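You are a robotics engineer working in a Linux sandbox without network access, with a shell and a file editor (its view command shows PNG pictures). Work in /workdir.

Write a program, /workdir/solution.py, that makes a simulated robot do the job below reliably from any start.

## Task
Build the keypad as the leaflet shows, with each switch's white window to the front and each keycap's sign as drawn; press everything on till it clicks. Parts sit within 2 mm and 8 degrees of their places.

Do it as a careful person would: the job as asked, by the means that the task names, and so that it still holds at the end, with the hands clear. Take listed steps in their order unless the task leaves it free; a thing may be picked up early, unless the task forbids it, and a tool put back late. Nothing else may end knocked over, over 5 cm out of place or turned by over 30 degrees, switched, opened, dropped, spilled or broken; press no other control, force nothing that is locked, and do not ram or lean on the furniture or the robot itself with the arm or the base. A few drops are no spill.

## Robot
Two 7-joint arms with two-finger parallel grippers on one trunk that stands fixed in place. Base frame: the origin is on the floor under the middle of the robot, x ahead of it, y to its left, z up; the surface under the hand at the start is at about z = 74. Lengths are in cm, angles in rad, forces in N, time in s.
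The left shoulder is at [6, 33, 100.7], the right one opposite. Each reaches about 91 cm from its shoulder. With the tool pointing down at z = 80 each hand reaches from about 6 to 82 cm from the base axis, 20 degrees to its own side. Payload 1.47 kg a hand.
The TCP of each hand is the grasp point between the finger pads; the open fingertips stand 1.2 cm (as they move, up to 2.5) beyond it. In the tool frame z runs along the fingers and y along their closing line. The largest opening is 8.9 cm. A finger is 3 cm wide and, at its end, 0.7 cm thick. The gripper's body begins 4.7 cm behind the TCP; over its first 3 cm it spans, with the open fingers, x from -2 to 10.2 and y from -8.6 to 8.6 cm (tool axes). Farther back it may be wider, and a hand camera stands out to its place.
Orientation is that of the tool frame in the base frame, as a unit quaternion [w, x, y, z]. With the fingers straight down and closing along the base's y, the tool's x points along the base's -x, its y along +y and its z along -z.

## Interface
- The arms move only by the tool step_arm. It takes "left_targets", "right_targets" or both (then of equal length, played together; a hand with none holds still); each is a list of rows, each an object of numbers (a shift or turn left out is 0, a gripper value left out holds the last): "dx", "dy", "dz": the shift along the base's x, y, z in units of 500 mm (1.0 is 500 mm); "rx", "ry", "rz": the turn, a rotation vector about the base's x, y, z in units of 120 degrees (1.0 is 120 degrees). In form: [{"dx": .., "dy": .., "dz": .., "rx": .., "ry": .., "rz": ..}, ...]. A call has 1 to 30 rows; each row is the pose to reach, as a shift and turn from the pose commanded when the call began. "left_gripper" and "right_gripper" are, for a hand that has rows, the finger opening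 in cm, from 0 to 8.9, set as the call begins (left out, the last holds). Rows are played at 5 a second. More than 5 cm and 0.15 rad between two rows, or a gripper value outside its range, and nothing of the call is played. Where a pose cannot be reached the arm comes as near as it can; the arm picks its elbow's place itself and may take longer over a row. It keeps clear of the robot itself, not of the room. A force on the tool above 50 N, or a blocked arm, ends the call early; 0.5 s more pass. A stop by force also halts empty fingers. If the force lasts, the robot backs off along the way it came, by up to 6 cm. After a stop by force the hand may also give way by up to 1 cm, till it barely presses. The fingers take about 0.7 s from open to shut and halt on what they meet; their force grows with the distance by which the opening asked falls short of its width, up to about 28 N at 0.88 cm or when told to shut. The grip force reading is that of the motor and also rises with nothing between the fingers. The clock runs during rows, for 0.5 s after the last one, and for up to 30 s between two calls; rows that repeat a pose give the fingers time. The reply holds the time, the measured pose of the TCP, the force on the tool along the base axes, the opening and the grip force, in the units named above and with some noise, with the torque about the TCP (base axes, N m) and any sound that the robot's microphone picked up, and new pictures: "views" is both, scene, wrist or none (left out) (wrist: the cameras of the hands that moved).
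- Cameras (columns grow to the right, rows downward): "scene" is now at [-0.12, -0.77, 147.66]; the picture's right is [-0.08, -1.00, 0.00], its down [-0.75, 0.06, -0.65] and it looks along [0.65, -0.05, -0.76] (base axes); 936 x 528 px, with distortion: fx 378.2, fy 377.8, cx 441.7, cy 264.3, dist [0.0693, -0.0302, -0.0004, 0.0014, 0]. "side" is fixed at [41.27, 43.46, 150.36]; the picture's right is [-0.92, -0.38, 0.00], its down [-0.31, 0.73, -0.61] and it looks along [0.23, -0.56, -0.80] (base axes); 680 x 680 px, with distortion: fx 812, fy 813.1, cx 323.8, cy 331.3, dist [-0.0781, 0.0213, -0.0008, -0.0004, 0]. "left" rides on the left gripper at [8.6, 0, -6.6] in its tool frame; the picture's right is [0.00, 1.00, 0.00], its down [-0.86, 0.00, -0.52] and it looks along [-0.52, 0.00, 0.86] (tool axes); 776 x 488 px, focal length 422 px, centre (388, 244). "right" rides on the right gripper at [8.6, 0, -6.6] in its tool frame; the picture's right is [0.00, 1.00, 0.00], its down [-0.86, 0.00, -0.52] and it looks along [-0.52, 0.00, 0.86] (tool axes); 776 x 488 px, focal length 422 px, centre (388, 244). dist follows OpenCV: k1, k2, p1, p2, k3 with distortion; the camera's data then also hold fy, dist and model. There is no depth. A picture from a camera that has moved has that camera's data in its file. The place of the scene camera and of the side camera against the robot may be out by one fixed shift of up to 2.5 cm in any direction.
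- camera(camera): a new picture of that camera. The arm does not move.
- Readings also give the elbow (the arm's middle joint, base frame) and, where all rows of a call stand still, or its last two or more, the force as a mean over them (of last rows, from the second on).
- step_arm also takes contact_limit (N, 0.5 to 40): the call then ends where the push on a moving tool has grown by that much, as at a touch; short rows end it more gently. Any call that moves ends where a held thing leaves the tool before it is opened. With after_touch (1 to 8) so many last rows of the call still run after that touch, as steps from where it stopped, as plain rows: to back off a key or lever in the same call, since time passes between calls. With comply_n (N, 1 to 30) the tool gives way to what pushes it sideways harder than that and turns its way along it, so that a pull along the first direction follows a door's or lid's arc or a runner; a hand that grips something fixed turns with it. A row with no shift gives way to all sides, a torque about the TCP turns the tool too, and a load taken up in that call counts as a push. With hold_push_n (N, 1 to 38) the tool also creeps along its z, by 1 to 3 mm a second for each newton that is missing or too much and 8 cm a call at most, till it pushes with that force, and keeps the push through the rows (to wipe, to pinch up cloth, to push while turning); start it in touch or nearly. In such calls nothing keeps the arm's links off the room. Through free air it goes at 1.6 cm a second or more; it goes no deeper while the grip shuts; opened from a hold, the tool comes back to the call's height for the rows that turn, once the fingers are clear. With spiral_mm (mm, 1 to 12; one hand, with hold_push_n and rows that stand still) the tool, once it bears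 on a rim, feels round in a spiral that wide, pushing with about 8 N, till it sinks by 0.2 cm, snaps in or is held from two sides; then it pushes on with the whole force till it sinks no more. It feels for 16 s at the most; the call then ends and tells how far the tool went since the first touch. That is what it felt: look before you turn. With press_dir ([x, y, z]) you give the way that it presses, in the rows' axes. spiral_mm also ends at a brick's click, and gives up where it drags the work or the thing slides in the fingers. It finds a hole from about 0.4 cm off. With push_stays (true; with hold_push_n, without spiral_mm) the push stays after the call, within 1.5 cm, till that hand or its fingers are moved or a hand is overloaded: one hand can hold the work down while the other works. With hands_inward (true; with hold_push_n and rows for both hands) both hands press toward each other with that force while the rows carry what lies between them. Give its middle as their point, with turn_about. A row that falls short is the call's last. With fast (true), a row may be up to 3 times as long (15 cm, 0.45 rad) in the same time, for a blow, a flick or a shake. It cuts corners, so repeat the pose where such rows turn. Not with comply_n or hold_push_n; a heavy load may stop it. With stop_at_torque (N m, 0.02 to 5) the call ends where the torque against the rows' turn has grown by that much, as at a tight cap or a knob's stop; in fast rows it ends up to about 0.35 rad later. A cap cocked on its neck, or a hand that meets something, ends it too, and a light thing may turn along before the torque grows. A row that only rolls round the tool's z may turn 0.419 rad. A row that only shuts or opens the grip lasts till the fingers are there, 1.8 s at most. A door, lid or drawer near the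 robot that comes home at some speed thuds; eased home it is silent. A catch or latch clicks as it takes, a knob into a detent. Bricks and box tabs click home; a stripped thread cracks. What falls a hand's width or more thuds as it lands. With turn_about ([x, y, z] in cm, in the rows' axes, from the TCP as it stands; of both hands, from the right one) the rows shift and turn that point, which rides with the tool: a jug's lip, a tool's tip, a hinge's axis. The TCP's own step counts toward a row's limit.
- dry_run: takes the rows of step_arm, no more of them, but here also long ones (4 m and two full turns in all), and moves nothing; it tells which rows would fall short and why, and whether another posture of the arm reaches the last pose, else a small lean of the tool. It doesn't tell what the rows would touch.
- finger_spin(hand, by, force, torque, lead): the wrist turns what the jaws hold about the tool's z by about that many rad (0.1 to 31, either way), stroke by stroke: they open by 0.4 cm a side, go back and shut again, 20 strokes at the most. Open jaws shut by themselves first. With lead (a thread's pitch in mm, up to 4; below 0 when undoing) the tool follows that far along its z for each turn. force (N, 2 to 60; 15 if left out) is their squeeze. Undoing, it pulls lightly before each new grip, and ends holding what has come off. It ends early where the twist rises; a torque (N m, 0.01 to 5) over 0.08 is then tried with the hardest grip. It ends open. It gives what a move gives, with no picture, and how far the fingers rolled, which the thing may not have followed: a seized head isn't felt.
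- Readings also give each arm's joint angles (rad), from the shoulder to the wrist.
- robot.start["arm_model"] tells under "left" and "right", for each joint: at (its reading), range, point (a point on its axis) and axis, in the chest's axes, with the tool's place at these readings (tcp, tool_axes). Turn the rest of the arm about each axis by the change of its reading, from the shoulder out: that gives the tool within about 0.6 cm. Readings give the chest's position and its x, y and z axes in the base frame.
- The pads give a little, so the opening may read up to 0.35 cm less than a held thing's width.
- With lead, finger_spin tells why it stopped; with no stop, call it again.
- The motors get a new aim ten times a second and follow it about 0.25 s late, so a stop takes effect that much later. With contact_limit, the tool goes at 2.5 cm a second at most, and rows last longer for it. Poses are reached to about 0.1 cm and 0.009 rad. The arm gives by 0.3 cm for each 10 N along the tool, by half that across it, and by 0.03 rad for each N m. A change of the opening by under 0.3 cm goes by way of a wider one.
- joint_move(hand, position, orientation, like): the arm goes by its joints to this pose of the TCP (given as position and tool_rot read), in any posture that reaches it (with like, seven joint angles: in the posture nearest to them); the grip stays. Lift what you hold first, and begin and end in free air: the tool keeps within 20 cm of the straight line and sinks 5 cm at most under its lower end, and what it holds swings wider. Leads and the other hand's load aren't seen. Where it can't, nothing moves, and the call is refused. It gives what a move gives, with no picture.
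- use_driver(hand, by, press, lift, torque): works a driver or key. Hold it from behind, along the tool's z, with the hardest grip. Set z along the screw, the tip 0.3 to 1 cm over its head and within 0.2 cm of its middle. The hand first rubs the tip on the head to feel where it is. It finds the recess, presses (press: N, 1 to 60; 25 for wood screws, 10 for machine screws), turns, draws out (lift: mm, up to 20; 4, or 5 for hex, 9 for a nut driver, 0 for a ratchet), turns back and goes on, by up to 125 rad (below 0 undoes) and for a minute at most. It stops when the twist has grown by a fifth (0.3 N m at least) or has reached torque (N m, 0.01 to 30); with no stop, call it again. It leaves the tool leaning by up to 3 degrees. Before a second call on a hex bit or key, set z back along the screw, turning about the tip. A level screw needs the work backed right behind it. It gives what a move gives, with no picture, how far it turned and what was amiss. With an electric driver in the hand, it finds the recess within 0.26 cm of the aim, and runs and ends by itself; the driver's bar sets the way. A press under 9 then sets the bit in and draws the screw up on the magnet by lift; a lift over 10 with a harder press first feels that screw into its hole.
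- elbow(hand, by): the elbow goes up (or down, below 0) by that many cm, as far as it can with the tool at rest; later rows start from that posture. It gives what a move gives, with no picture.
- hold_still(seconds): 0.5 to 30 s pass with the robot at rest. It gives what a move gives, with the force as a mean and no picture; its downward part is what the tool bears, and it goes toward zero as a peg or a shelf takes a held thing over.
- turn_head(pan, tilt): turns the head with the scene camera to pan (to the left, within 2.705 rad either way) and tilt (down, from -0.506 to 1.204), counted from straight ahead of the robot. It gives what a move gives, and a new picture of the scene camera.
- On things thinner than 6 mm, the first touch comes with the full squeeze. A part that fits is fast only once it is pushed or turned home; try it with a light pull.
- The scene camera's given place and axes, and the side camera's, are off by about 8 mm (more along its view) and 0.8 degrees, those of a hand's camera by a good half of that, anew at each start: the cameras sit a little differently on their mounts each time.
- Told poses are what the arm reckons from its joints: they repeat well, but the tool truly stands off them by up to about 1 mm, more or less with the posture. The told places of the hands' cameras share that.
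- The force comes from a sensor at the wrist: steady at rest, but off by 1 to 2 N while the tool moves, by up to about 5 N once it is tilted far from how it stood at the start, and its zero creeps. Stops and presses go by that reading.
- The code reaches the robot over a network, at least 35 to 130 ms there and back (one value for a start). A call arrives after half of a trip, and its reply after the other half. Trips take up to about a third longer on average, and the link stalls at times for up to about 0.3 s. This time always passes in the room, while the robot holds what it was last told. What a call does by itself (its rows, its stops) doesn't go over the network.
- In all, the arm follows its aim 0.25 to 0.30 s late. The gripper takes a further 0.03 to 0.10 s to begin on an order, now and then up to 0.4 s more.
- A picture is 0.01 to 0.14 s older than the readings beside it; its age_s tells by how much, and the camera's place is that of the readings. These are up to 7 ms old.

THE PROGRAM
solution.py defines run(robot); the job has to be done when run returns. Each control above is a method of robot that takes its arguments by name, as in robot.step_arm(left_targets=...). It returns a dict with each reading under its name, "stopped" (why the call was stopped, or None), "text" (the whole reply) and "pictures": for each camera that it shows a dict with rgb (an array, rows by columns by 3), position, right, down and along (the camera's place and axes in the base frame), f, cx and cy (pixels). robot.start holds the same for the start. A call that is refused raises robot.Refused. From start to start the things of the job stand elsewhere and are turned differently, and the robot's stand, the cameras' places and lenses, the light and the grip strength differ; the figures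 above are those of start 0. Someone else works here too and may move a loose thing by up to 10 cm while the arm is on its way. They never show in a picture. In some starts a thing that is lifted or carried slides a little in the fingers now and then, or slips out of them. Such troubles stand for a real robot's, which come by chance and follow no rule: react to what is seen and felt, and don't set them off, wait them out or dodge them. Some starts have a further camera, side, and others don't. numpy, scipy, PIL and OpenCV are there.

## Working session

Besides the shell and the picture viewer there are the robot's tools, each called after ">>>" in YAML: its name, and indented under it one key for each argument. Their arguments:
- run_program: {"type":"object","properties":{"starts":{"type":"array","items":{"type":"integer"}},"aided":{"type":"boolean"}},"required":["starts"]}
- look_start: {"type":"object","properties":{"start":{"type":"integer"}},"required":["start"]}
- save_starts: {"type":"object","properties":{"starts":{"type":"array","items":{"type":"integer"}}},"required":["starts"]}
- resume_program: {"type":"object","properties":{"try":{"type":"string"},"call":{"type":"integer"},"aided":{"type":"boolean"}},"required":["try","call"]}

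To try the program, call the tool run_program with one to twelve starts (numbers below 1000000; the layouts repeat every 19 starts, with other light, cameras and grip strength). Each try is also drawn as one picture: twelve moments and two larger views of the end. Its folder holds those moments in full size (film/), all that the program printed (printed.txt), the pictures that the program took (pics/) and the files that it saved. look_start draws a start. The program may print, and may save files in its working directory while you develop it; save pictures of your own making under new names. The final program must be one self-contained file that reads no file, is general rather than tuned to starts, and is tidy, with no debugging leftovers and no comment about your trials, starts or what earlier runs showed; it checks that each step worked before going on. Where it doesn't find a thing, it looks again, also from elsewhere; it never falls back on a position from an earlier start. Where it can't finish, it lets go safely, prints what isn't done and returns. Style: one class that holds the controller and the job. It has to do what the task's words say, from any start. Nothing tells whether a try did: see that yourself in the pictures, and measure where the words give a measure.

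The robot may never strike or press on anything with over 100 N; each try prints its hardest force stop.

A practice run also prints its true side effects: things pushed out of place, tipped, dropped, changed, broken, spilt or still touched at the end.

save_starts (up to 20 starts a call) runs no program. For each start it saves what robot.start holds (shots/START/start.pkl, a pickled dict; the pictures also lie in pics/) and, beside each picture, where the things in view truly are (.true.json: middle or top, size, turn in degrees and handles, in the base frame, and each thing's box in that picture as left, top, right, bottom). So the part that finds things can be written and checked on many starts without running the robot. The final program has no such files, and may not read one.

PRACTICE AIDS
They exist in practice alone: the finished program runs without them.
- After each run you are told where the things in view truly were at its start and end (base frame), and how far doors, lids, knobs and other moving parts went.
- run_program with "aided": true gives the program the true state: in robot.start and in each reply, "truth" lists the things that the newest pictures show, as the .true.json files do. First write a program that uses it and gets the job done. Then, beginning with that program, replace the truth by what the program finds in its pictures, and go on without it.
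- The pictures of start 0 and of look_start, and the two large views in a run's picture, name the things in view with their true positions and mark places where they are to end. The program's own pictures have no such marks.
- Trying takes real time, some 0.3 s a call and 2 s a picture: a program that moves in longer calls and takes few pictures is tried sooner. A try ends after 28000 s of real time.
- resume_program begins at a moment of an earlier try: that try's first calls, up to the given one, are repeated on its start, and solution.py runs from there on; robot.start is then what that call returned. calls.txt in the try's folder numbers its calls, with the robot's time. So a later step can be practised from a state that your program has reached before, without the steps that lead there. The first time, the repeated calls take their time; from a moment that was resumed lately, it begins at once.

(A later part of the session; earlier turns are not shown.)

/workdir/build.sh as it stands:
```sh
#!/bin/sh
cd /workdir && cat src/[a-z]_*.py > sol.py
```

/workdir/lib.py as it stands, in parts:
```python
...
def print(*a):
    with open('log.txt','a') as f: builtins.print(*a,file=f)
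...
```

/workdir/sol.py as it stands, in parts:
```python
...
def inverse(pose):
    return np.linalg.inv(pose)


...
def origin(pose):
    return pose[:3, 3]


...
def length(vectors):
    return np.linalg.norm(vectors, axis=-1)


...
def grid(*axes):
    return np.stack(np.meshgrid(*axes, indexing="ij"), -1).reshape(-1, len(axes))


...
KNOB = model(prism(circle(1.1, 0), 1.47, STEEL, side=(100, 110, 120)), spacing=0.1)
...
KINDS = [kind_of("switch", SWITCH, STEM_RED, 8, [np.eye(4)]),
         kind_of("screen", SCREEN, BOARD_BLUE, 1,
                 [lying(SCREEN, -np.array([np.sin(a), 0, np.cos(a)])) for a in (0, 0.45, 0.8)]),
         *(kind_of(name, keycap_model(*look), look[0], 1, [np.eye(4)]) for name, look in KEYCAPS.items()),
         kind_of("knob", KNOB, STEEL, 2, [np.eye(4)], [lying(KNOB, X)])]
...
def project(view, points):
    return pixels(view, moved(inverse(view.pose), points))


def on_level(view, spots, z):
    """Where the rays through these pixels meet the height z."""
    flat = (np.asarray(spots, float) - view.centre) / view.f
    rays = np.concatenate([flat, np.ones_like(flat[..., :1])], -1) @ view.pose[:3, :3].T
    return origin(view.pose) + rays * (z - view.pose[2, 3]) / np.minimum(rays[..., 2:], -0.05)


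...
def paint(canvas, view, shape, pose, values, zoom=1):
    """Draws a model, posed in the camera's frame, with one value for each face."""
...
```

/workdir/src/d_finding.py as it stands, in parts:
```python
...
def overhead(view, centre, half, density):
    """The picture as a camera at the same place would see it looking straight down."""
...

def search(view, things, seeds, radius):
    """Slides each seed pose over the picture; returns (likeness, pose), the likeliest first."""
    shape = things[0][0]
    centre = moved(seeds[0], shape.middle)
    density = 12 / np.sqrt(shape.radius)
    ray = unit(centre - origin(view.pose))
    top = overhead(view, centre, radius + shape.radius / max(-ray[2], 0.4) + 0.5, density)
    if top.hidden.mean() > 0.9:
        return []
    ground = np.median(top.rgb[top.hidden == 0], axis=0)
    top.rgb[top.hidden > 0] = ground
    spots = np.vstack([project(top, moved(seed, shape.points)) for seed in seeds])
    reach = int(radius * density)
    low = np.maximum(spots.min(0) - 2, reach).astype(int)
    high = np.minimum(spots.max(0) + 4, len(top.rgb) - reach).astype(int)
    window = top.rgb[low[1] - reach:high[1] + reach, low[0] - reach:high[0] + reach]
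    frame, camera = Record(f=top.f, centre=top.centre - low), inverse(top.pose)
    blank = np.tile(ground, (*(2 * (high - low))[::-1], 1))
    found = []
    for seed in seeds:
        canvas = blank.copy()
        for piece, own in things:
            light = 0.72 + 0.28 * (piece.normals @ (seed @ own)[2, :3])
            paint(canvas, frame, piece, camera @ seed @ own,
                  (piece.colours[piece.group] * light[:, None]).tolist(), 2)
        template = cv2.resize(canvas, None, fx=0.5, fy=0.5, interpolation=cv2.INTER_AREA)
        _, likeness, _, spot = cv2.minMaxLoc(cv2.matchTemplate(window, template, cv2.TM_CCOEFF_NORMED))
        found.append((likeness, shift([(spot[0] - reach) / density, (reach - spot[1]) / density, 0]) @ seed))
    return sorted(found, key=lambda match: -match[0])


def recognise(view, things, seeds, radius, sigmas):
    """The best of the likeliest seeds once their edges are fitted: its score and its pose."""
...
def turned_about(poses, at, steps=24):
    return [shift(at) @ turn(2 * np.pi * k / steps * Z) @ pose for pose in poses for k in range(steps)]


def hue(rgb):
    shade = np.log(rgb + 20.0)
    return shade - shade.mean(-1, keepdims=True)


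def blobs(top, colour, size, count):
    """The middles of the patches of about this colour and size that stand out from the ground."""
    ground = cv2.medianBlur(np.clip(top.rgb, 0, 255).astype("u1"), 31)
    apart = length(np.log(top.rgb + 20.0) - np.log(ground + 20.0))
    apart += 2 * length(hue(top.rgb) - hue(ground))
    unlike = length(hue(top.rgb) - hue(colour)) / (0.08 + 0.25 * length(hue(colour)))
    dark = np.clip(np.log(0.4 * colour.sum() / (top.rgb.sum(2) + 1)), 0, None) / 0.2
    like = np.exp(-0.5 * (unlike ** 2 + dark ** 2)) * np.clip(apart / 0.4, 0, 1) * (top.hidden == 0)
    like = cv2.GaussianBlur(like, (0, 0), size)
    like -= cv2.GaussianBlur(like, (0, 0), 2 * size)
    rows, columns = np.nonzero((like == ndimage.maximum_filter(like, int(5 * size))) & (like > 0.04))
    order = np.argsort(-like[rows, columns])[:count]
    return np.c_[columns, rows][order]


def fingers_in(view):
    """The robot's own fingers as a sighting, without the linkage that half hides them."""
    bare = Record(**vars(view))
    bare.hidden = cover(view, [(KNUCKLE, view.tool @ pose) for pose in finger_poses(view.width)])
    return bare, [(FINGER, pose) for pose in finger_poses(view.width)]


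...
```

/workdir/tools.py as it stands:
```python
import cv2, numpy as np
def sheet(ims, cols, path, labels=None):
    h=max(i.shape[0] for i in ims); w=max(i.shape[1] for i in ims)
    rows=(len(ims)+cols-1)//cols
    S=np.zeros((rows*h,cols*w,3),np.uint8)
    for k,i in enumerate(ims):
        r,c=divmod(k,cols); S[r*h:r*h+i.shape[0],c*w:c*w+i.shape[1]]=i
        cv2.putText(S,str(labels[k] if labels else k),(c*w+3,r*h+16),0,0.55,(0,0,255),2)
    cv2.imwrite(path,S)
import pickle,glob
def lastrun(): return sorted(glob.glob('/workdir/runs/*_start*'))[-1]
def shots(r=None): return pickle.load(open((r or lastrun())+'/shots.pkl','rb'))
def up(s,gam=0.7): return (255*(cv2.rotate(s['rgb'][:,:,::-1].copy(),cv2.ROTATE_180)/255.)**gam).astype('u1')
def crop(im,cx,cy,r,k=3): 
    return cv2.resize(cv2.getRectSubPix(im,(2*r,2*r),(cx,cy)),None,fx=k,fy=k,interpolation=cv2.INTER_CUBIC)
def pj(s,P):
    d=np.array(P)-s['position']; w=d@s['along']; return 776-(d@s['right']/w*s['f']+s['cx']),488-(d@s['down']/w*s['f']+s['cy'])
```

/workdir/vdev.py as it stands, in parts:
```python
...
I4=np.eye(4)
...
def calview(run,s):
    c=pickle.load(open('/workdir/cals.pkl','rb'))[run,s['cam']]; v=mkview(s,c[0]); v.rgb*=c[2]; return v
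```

View /workdir/v/a.png

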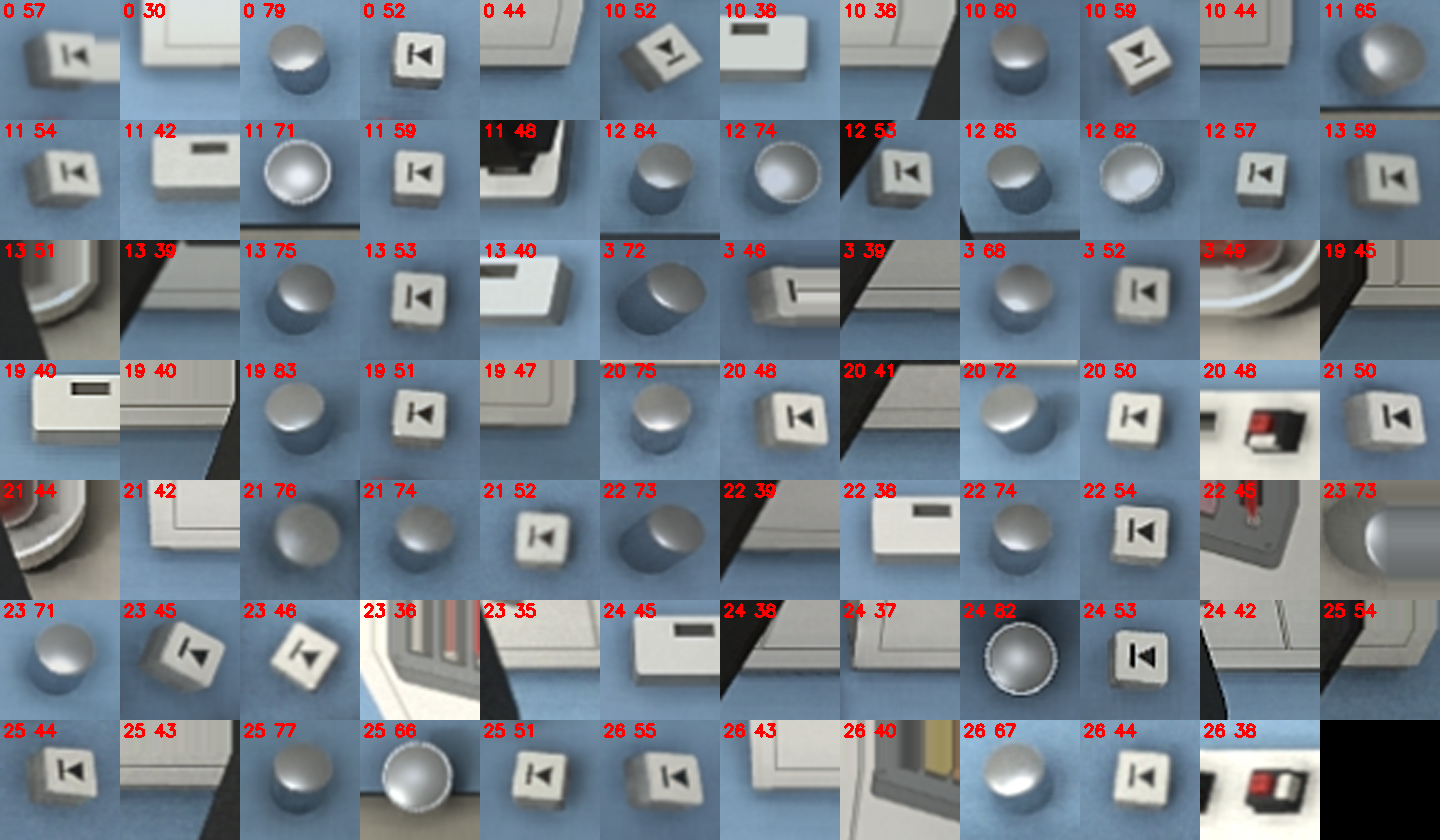

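```bash
cd /workdir && cat > t_knob2.py <<'E'
from vdev import *
import glob
ims=[];lab=[]
AT={0:(50.5,-13),1:(43.5,-18),4:(43,-12),5:(45.5,-7),7:(45.5,-4.5),10:(47.5,-22),11:(47.5,-9),13:(42.5,-29.5)}
for run in sorted(glob.glob('runs/00[78]_*')):
    S=shots(run); n=int(run[14:])%19
    if n not in AT: continue
    for s in [s for s in S if s['tag'] not in('pre','grip','held')]:
        v=calview(run[5:],s); c=project(v,np.array([*AT[n],75]))
        if not(0<c[0]<776 and 0<c[1]<500): continue
        im=cv2.getRectSubPix(np.clip(v.rgb[:,:,::-1],0,255).astype('u1'),(100,100),tuple(c.tolist()))
        ims.append(cv2.rotate(cv2.resize(im,None,fx=2,fy=2,interpolation=cv2.INTER_CUBIC),cv2.ROTATE_180)); lab.append('%s'%(run[14:]))
sheet(ims,7,'v/a.png',lab)
E
python3 t_knob2.py
```

```text
(no output)
```

View /workdir/v/a.png

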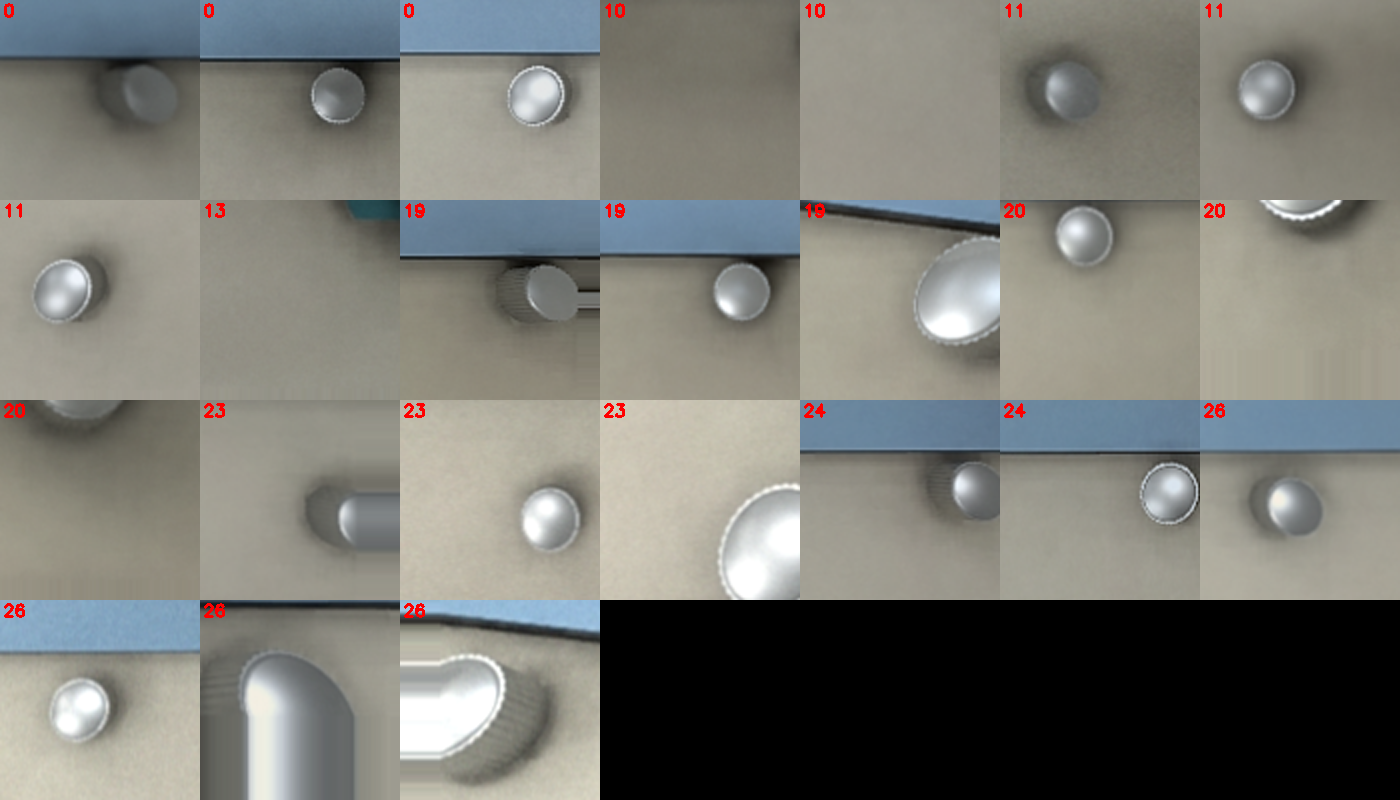

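```bash
cd /workdir && python3 - <<'E'
import re
p='src/d_finding.py'; s=open(p).read()
s=s.replace('''def search(view, things, seeds, radius):''','''def edge_field(rgb):
    """The direction of the edge at each pixel, whichever side is the brighter."""
    shade = np.log(rgb.astype("f4") + 20)
    field = ((cv2.Sobel(shade, -1, 1, 0) + 1j * cv2.Sobel(shade, -1, 0, 1)) ** 2).sum(2)
    field /= abs(field) + 0.15
    return np.dstack([field.real, field.imag]).astype("f4")


def likeness_map(rgb, template, shiny):
    """Compares colours, or only edges for a thing that mirrors its surroundings."""
    if not shiny:
        return cv2.matchTemplate(rgb, template, cv2.TM_CCOEFF_NORMED)
    edges = edge_field(template)
    return cv2.matchTemplate(edge_field(rgb), edges, cv2.TM_CCORR) / (1e-6 + 0.8 * length(edges).sum())


def search(view, things, seeds, radius):''')
s=s.replace("cv2.minMaxLoc(cv2.matchTemplate(window, template, cv2.TM_CCOEFF_NORMED))","cv2.minMaxLoc(likeness_map(window, template, shape is KNOB))")
s=s.replace("    blank = np.tile(ground, (*(2 * (high - low))[::-1], 1))\n","    blank = np.tile(ground * (shape is not KNOB), (*(2 * (high - low))[::-1], 1))\n")
old=s[s.index("def blobs("):s.index("def fingers_in")]
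new='''def peaks(score, spacing, least, count):
    rows, columns = np.nonzero((score == ndimage.maximum_filter(score, spacing)) & (score > least))
    return np.c_[columns, rows][np.argsort(-score[rows, columns])[:count]]


def blobs(top, colour, size, count):
    """The middles of the patches of about this colour and size that stand out from the ground."""
    ground = cv2.medianBlur(np.clip(top.rgb, 0, 255).astype("u1"), 31)
    apart = length(np.log(top.rgb + 20.0) - np.log(ground + 20.0))
    apart += 2 * length(hue(top.rgb) - hue(ground))
    unlike = length(hue(top.rgb) - hue(colour)) / (0.08 + 0.25 * length(hue(colour)))
    dark = np.clip(np.log(0.4 * colour.sum() / (top.rgb.sum(2) + 1)), 0, None) / 0.2
    like = np.exp(-0.5 * (unlike ** 2 + dark ** 2)) * np.clip(apart / 0.4, 0, 1) * (top.hidden == 0)
    like = cv2.GaussianBlur(like, (0, 0), size)
    return peaks(like - cv2.GaussianBlur(like, (0, 0), 2 * size), int(5 * size), 0.04, count)


def discs(top, radius, count):
    """The middles of the round outlines of this radius."""
    half = int(radius) + 3
    inside = np.clip(radius + 0.5 - length(grid(*[np.arange(-half, half + 1)] * 2)), 0, 1)
    template = np.dstack([(100 + 60 * inside).reshape(2 * half + 1, -1)] * 3)
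    score = np.pad(likeness_map(top.rgb, template, True), half)
    return peaks(score * (top.hidden == 0), 2 * half, 0.25, count)


def colour_match(view, kind, pose):
    """How well the part's main colour in the picture suits its kind, from 0 to 1."""
    mask = np.zeros(view.hidden.shape, "u1")
    main = length(kind.shape.colours[kind.shape.group] - kind.colour) < 1
    paint(mask, view, kind.shape, inverse(view.pose) @ pose, main.astype(int).tolist())
    seen = view.rgb[mask > view.hidden]
    if len(seen) < 4:
        return 1.0
    return length(hue(np.median(seen, axis=0)) - hue(kind.colour))


'''
s=s.replace(old,new); open(p,'w').write(s)
E
./build.sh; cat > t_knob.py <<'E'
from vdev import *
import glob
ims=[];lab=[]
k=KINDS[-1]
for run in sorted(glob.glob('runs/00[78]_*')):
    S=shots(run); seen=[]
    for s in S[:2]:
        v=calview(run[5:],s); top=overhead(v,np.array([62,0,75.8]),45,6); res=[]
        for spot in discs(top,6.6,6):
            at=on_level(top,spot,75.8)*[1,1,0]+74.35*Z
            sc,P=recognise(v,[(k.shape,I4)],turned_about(k.usual,at,1),.6,[.3,.3,.3,.02,.02,.2]); res.append((sc,P))
        res.sort(key=lambda r:-r[0])
        for sc,P in res[:3]:
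            if sc>.4:
                c=project(v,origin(P)+.7*Z); im=cv2.getRectSubPix(np.clip(v.rgb[:,:,::-1],0,255).astype('u1'),(48,48),tuple(c.tolist()))
                ims.append(cv2.rotate(cv2.resize(im,None,fx=2,fy=2,interpolation=cv2.INTER_CUBIC),cv2.ROTATE_180)); lab.append('%s %d'%(run[14:],100*sc))
sheet(ims,14,'v/a.png',lab)
E
python3 t_knob.py
cat > t_tint.py <<'E'
from vdev import *
import glob,collections
D=collections.defaultdict(list)
for run in sorted(glob.glob('runs/008_*')):
    S=shots(run)
    for s in [s for s in S if s['cam']=='right' and s['tag'] in('survey','near')][:2]+[s for s in S if s['cam']=='right' and s['tag']=='pre'][:1]:
        v=calview(run[5:],s)
        for t in s['truth']:
            if 'keycap' not in t['name']: continue
            k=[k for k in KINDS if k.name==t['name']][0]
            sc,P=recognise(v,[(k.shape,I4)],turned_about(k.usual,np.array([*t['centre'][:2],74.7])),.8,[.3,.3,.1,.02,.02,.2])
            if sc>.6: D[k.name].append([sc]+[colour_match(v,Record(shape=k.shape,colour=k.colour),P)]+[length(hue(o.colour)-hue(k.colour)) for o in KINDS[2:10] if o is not k])
for n,d in D.items():
    d=np.array(d); print(n,len(d),'score',np.percentile(d[:,0],[0,10,50]).round(2),'hue',np.percentile(d[:,1],[50,90,100]).round(2),'nearest other',d[0,2:].min().round(2))
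E
python3 t_tint.py
```

```text
blue keycap 24 score [0.66 0.74 0.86] hue [0.16 0.22 0.24] nearest other 0.7
green keycap 24 score [0.71 0.79 0.87] hue [0.18 0.2  0.23] nearest other 0.62
purple keycap 16 score [0.83 0.84 0.91] hue [0.23 0.25 0.34] nearest other 0.48
red keycap 23 score [0.78 0.89 0.92] hue [0.3  0.37 0.41] nearest other 0.58
white keycap 24 score [0.67 0.69 0.79] hue [0.05 0.07 0.08] nearest other 0.35
yellow keycap 23 score [0.85 0.86 0.88] hue [0.42 0.61 0.63] nearest other 0.3
orange keycap 24 score [0.84 0.86 0.9 ] hue [0.31 0.39 0.43] nearest other 0.3
```

View /workdir/v/a.png

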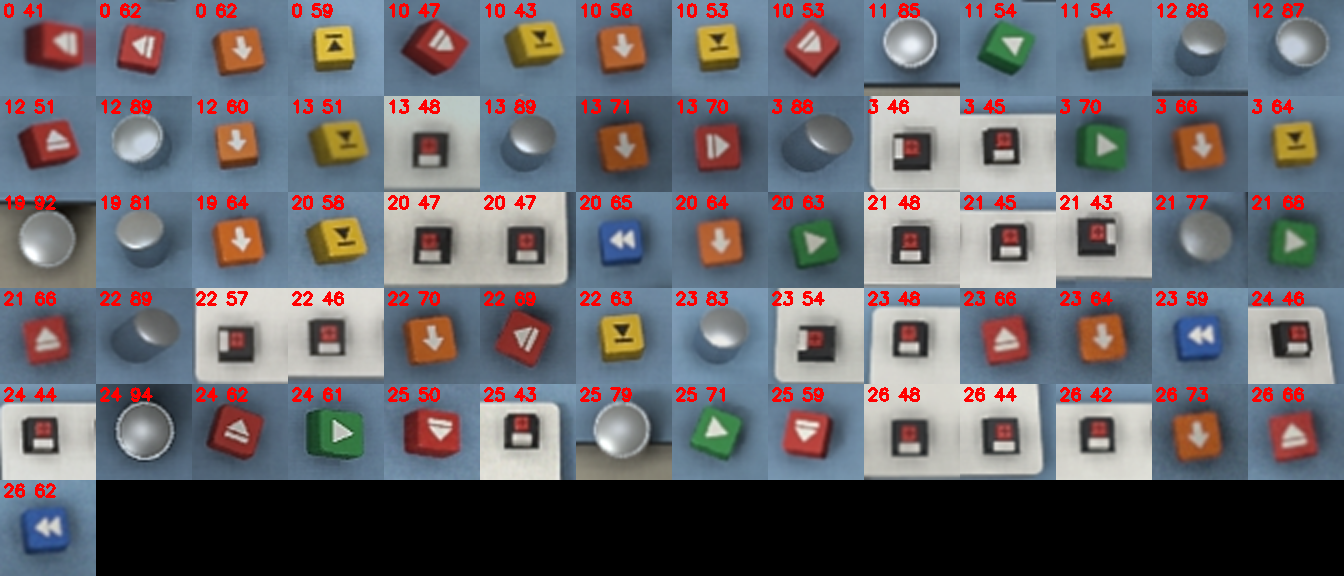

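```bash
cd /workdir && cat > t_tint.py <<'E'
from vdev import *
import glob,collections
D=collections.defaultdict(list)
def med(view,kind,pose):
    mask = np.zeros(view.hidden.shape, "u1")
    main = length(kind.shape.colours[kind.shape.group] - kind.colour) < 1
    paint(mask, view, kind.shape, inverse(view.pose) @ pose, main.astype(int).tolist())
    return np.median(view.rgb[mask > view.hidden],axis=0)
for run in sorted(glob.glob('runs/008_*')):
    S=shots(run)
    for s in [s for s in S if s['tag'] in('survey','near')][:4]+[s for s in S if s['tag']=='pre'][:2]:
        v=calview(run[5:],s)
        T=s['truth']+[dict(name='pink keycap',centre=(np.array(t['centre'])+[5,0,0])) for t in s['truth'] if t['name']=='orange keycap']
        for t in T:
            n={'key switch':'switch','blue screen':'screen'}.get(t['name'],t['name'])
            k=[k for k in KINDS if k.name==n][0]
            if n=='switch' and t['centre'][0]!=min(u['centre'][0] for u in T if u['name']==t['name']): continue
            sc,P=recognise(v,[(k.shape,I4)],turned_about(k.usual,np.array([*t['centre'][:2],75.7 if n=='switch' else 74.7])),1.2,[.3,.3,.1,.02,.02,.2])
            if sc>.65: D[k.name].append(med(v,k,P))
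for n,d in D.items():
    d=np.array(d); c=d/d.sum(1)[:,None]; a=np.degrees(np.arctan2(3**.5*(c[:,1]-c[:,2]),2*c[:,0]-c[:,1]-c[:,2])); sat=1-d.min(1)/d.max(1)
    print(n,len(d),np.median(d,0).round(),'angle',np.percentile(a,[0,10,50,90,100]).round(),'sat',np.percentile(sat,[0,50,100]).round(2),'chroma dist',np.percentile(length(c-np.median(c,0)),[50,90,100]).round(2))
E
python3 t_tint.py
```

```text
switch 121 [117.  52.  49.] angle [-1.  1.  3.  4.  7.] sat [0.45 0.59 0.69] chroma dist [0.04 0.06 0.09]
screen 16 [ 44.  74. 129.] angle [-150. -141. -140. -138. -137.] sat [0.57 0.66 0.72] chroma dist [0.02 0.05 0.07]
yellow keycap 30 [140. 125.  46.] angle [47. 48. 50. 53. 55.] sat [0.56 0.68 0.73] chroma dist [0.01 0.04 0.05]
blue keycap 26 [ 47.  78. 129.] angle [-144. -142. -141. -139. -139.] sat [0.6  0.63 0.68] chroma dist [0.01 0.02 0.03]
green keycap 24 [ 53. 113.  66.] angle [130. 130. 132. 133. 133.] sat [0.49 0.53 0.55] chroma dist [0.01 0.01 0.02]
purple keycap 19 [ 93.  70. 127.] angle [-110. -101.  -96.  -93.  -92.] sat [0.4  0.46 0.49] chroma dist [0.01 0.01 0.04]
red keycap 29 [145.  58.  53.] angle [-2.  1.  2.  3.  5.] sat [0.57 0.63 0.68] chroma dist [0.02 0.03 0.04]
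white keycap 29 [170. 172. 167.] angle [-177. -169.   70.  149.  169.] sat [0.01 0.03 0.06] chroma dist [0.01 0.01 0.01]
orange keycap 26 [174.  97.  48.] angle [20. 20. 23. 25. 27.] sat [0.67 0.73 0.76] chroma dist [0.02 0.02 0.03]
pink keycap 26 [178. 117. 146.] angle [-40. -33. -28. -24. -23.] sat [0.26 0.34 0.38] chroma dist [0.01 0.02 0.03]
```

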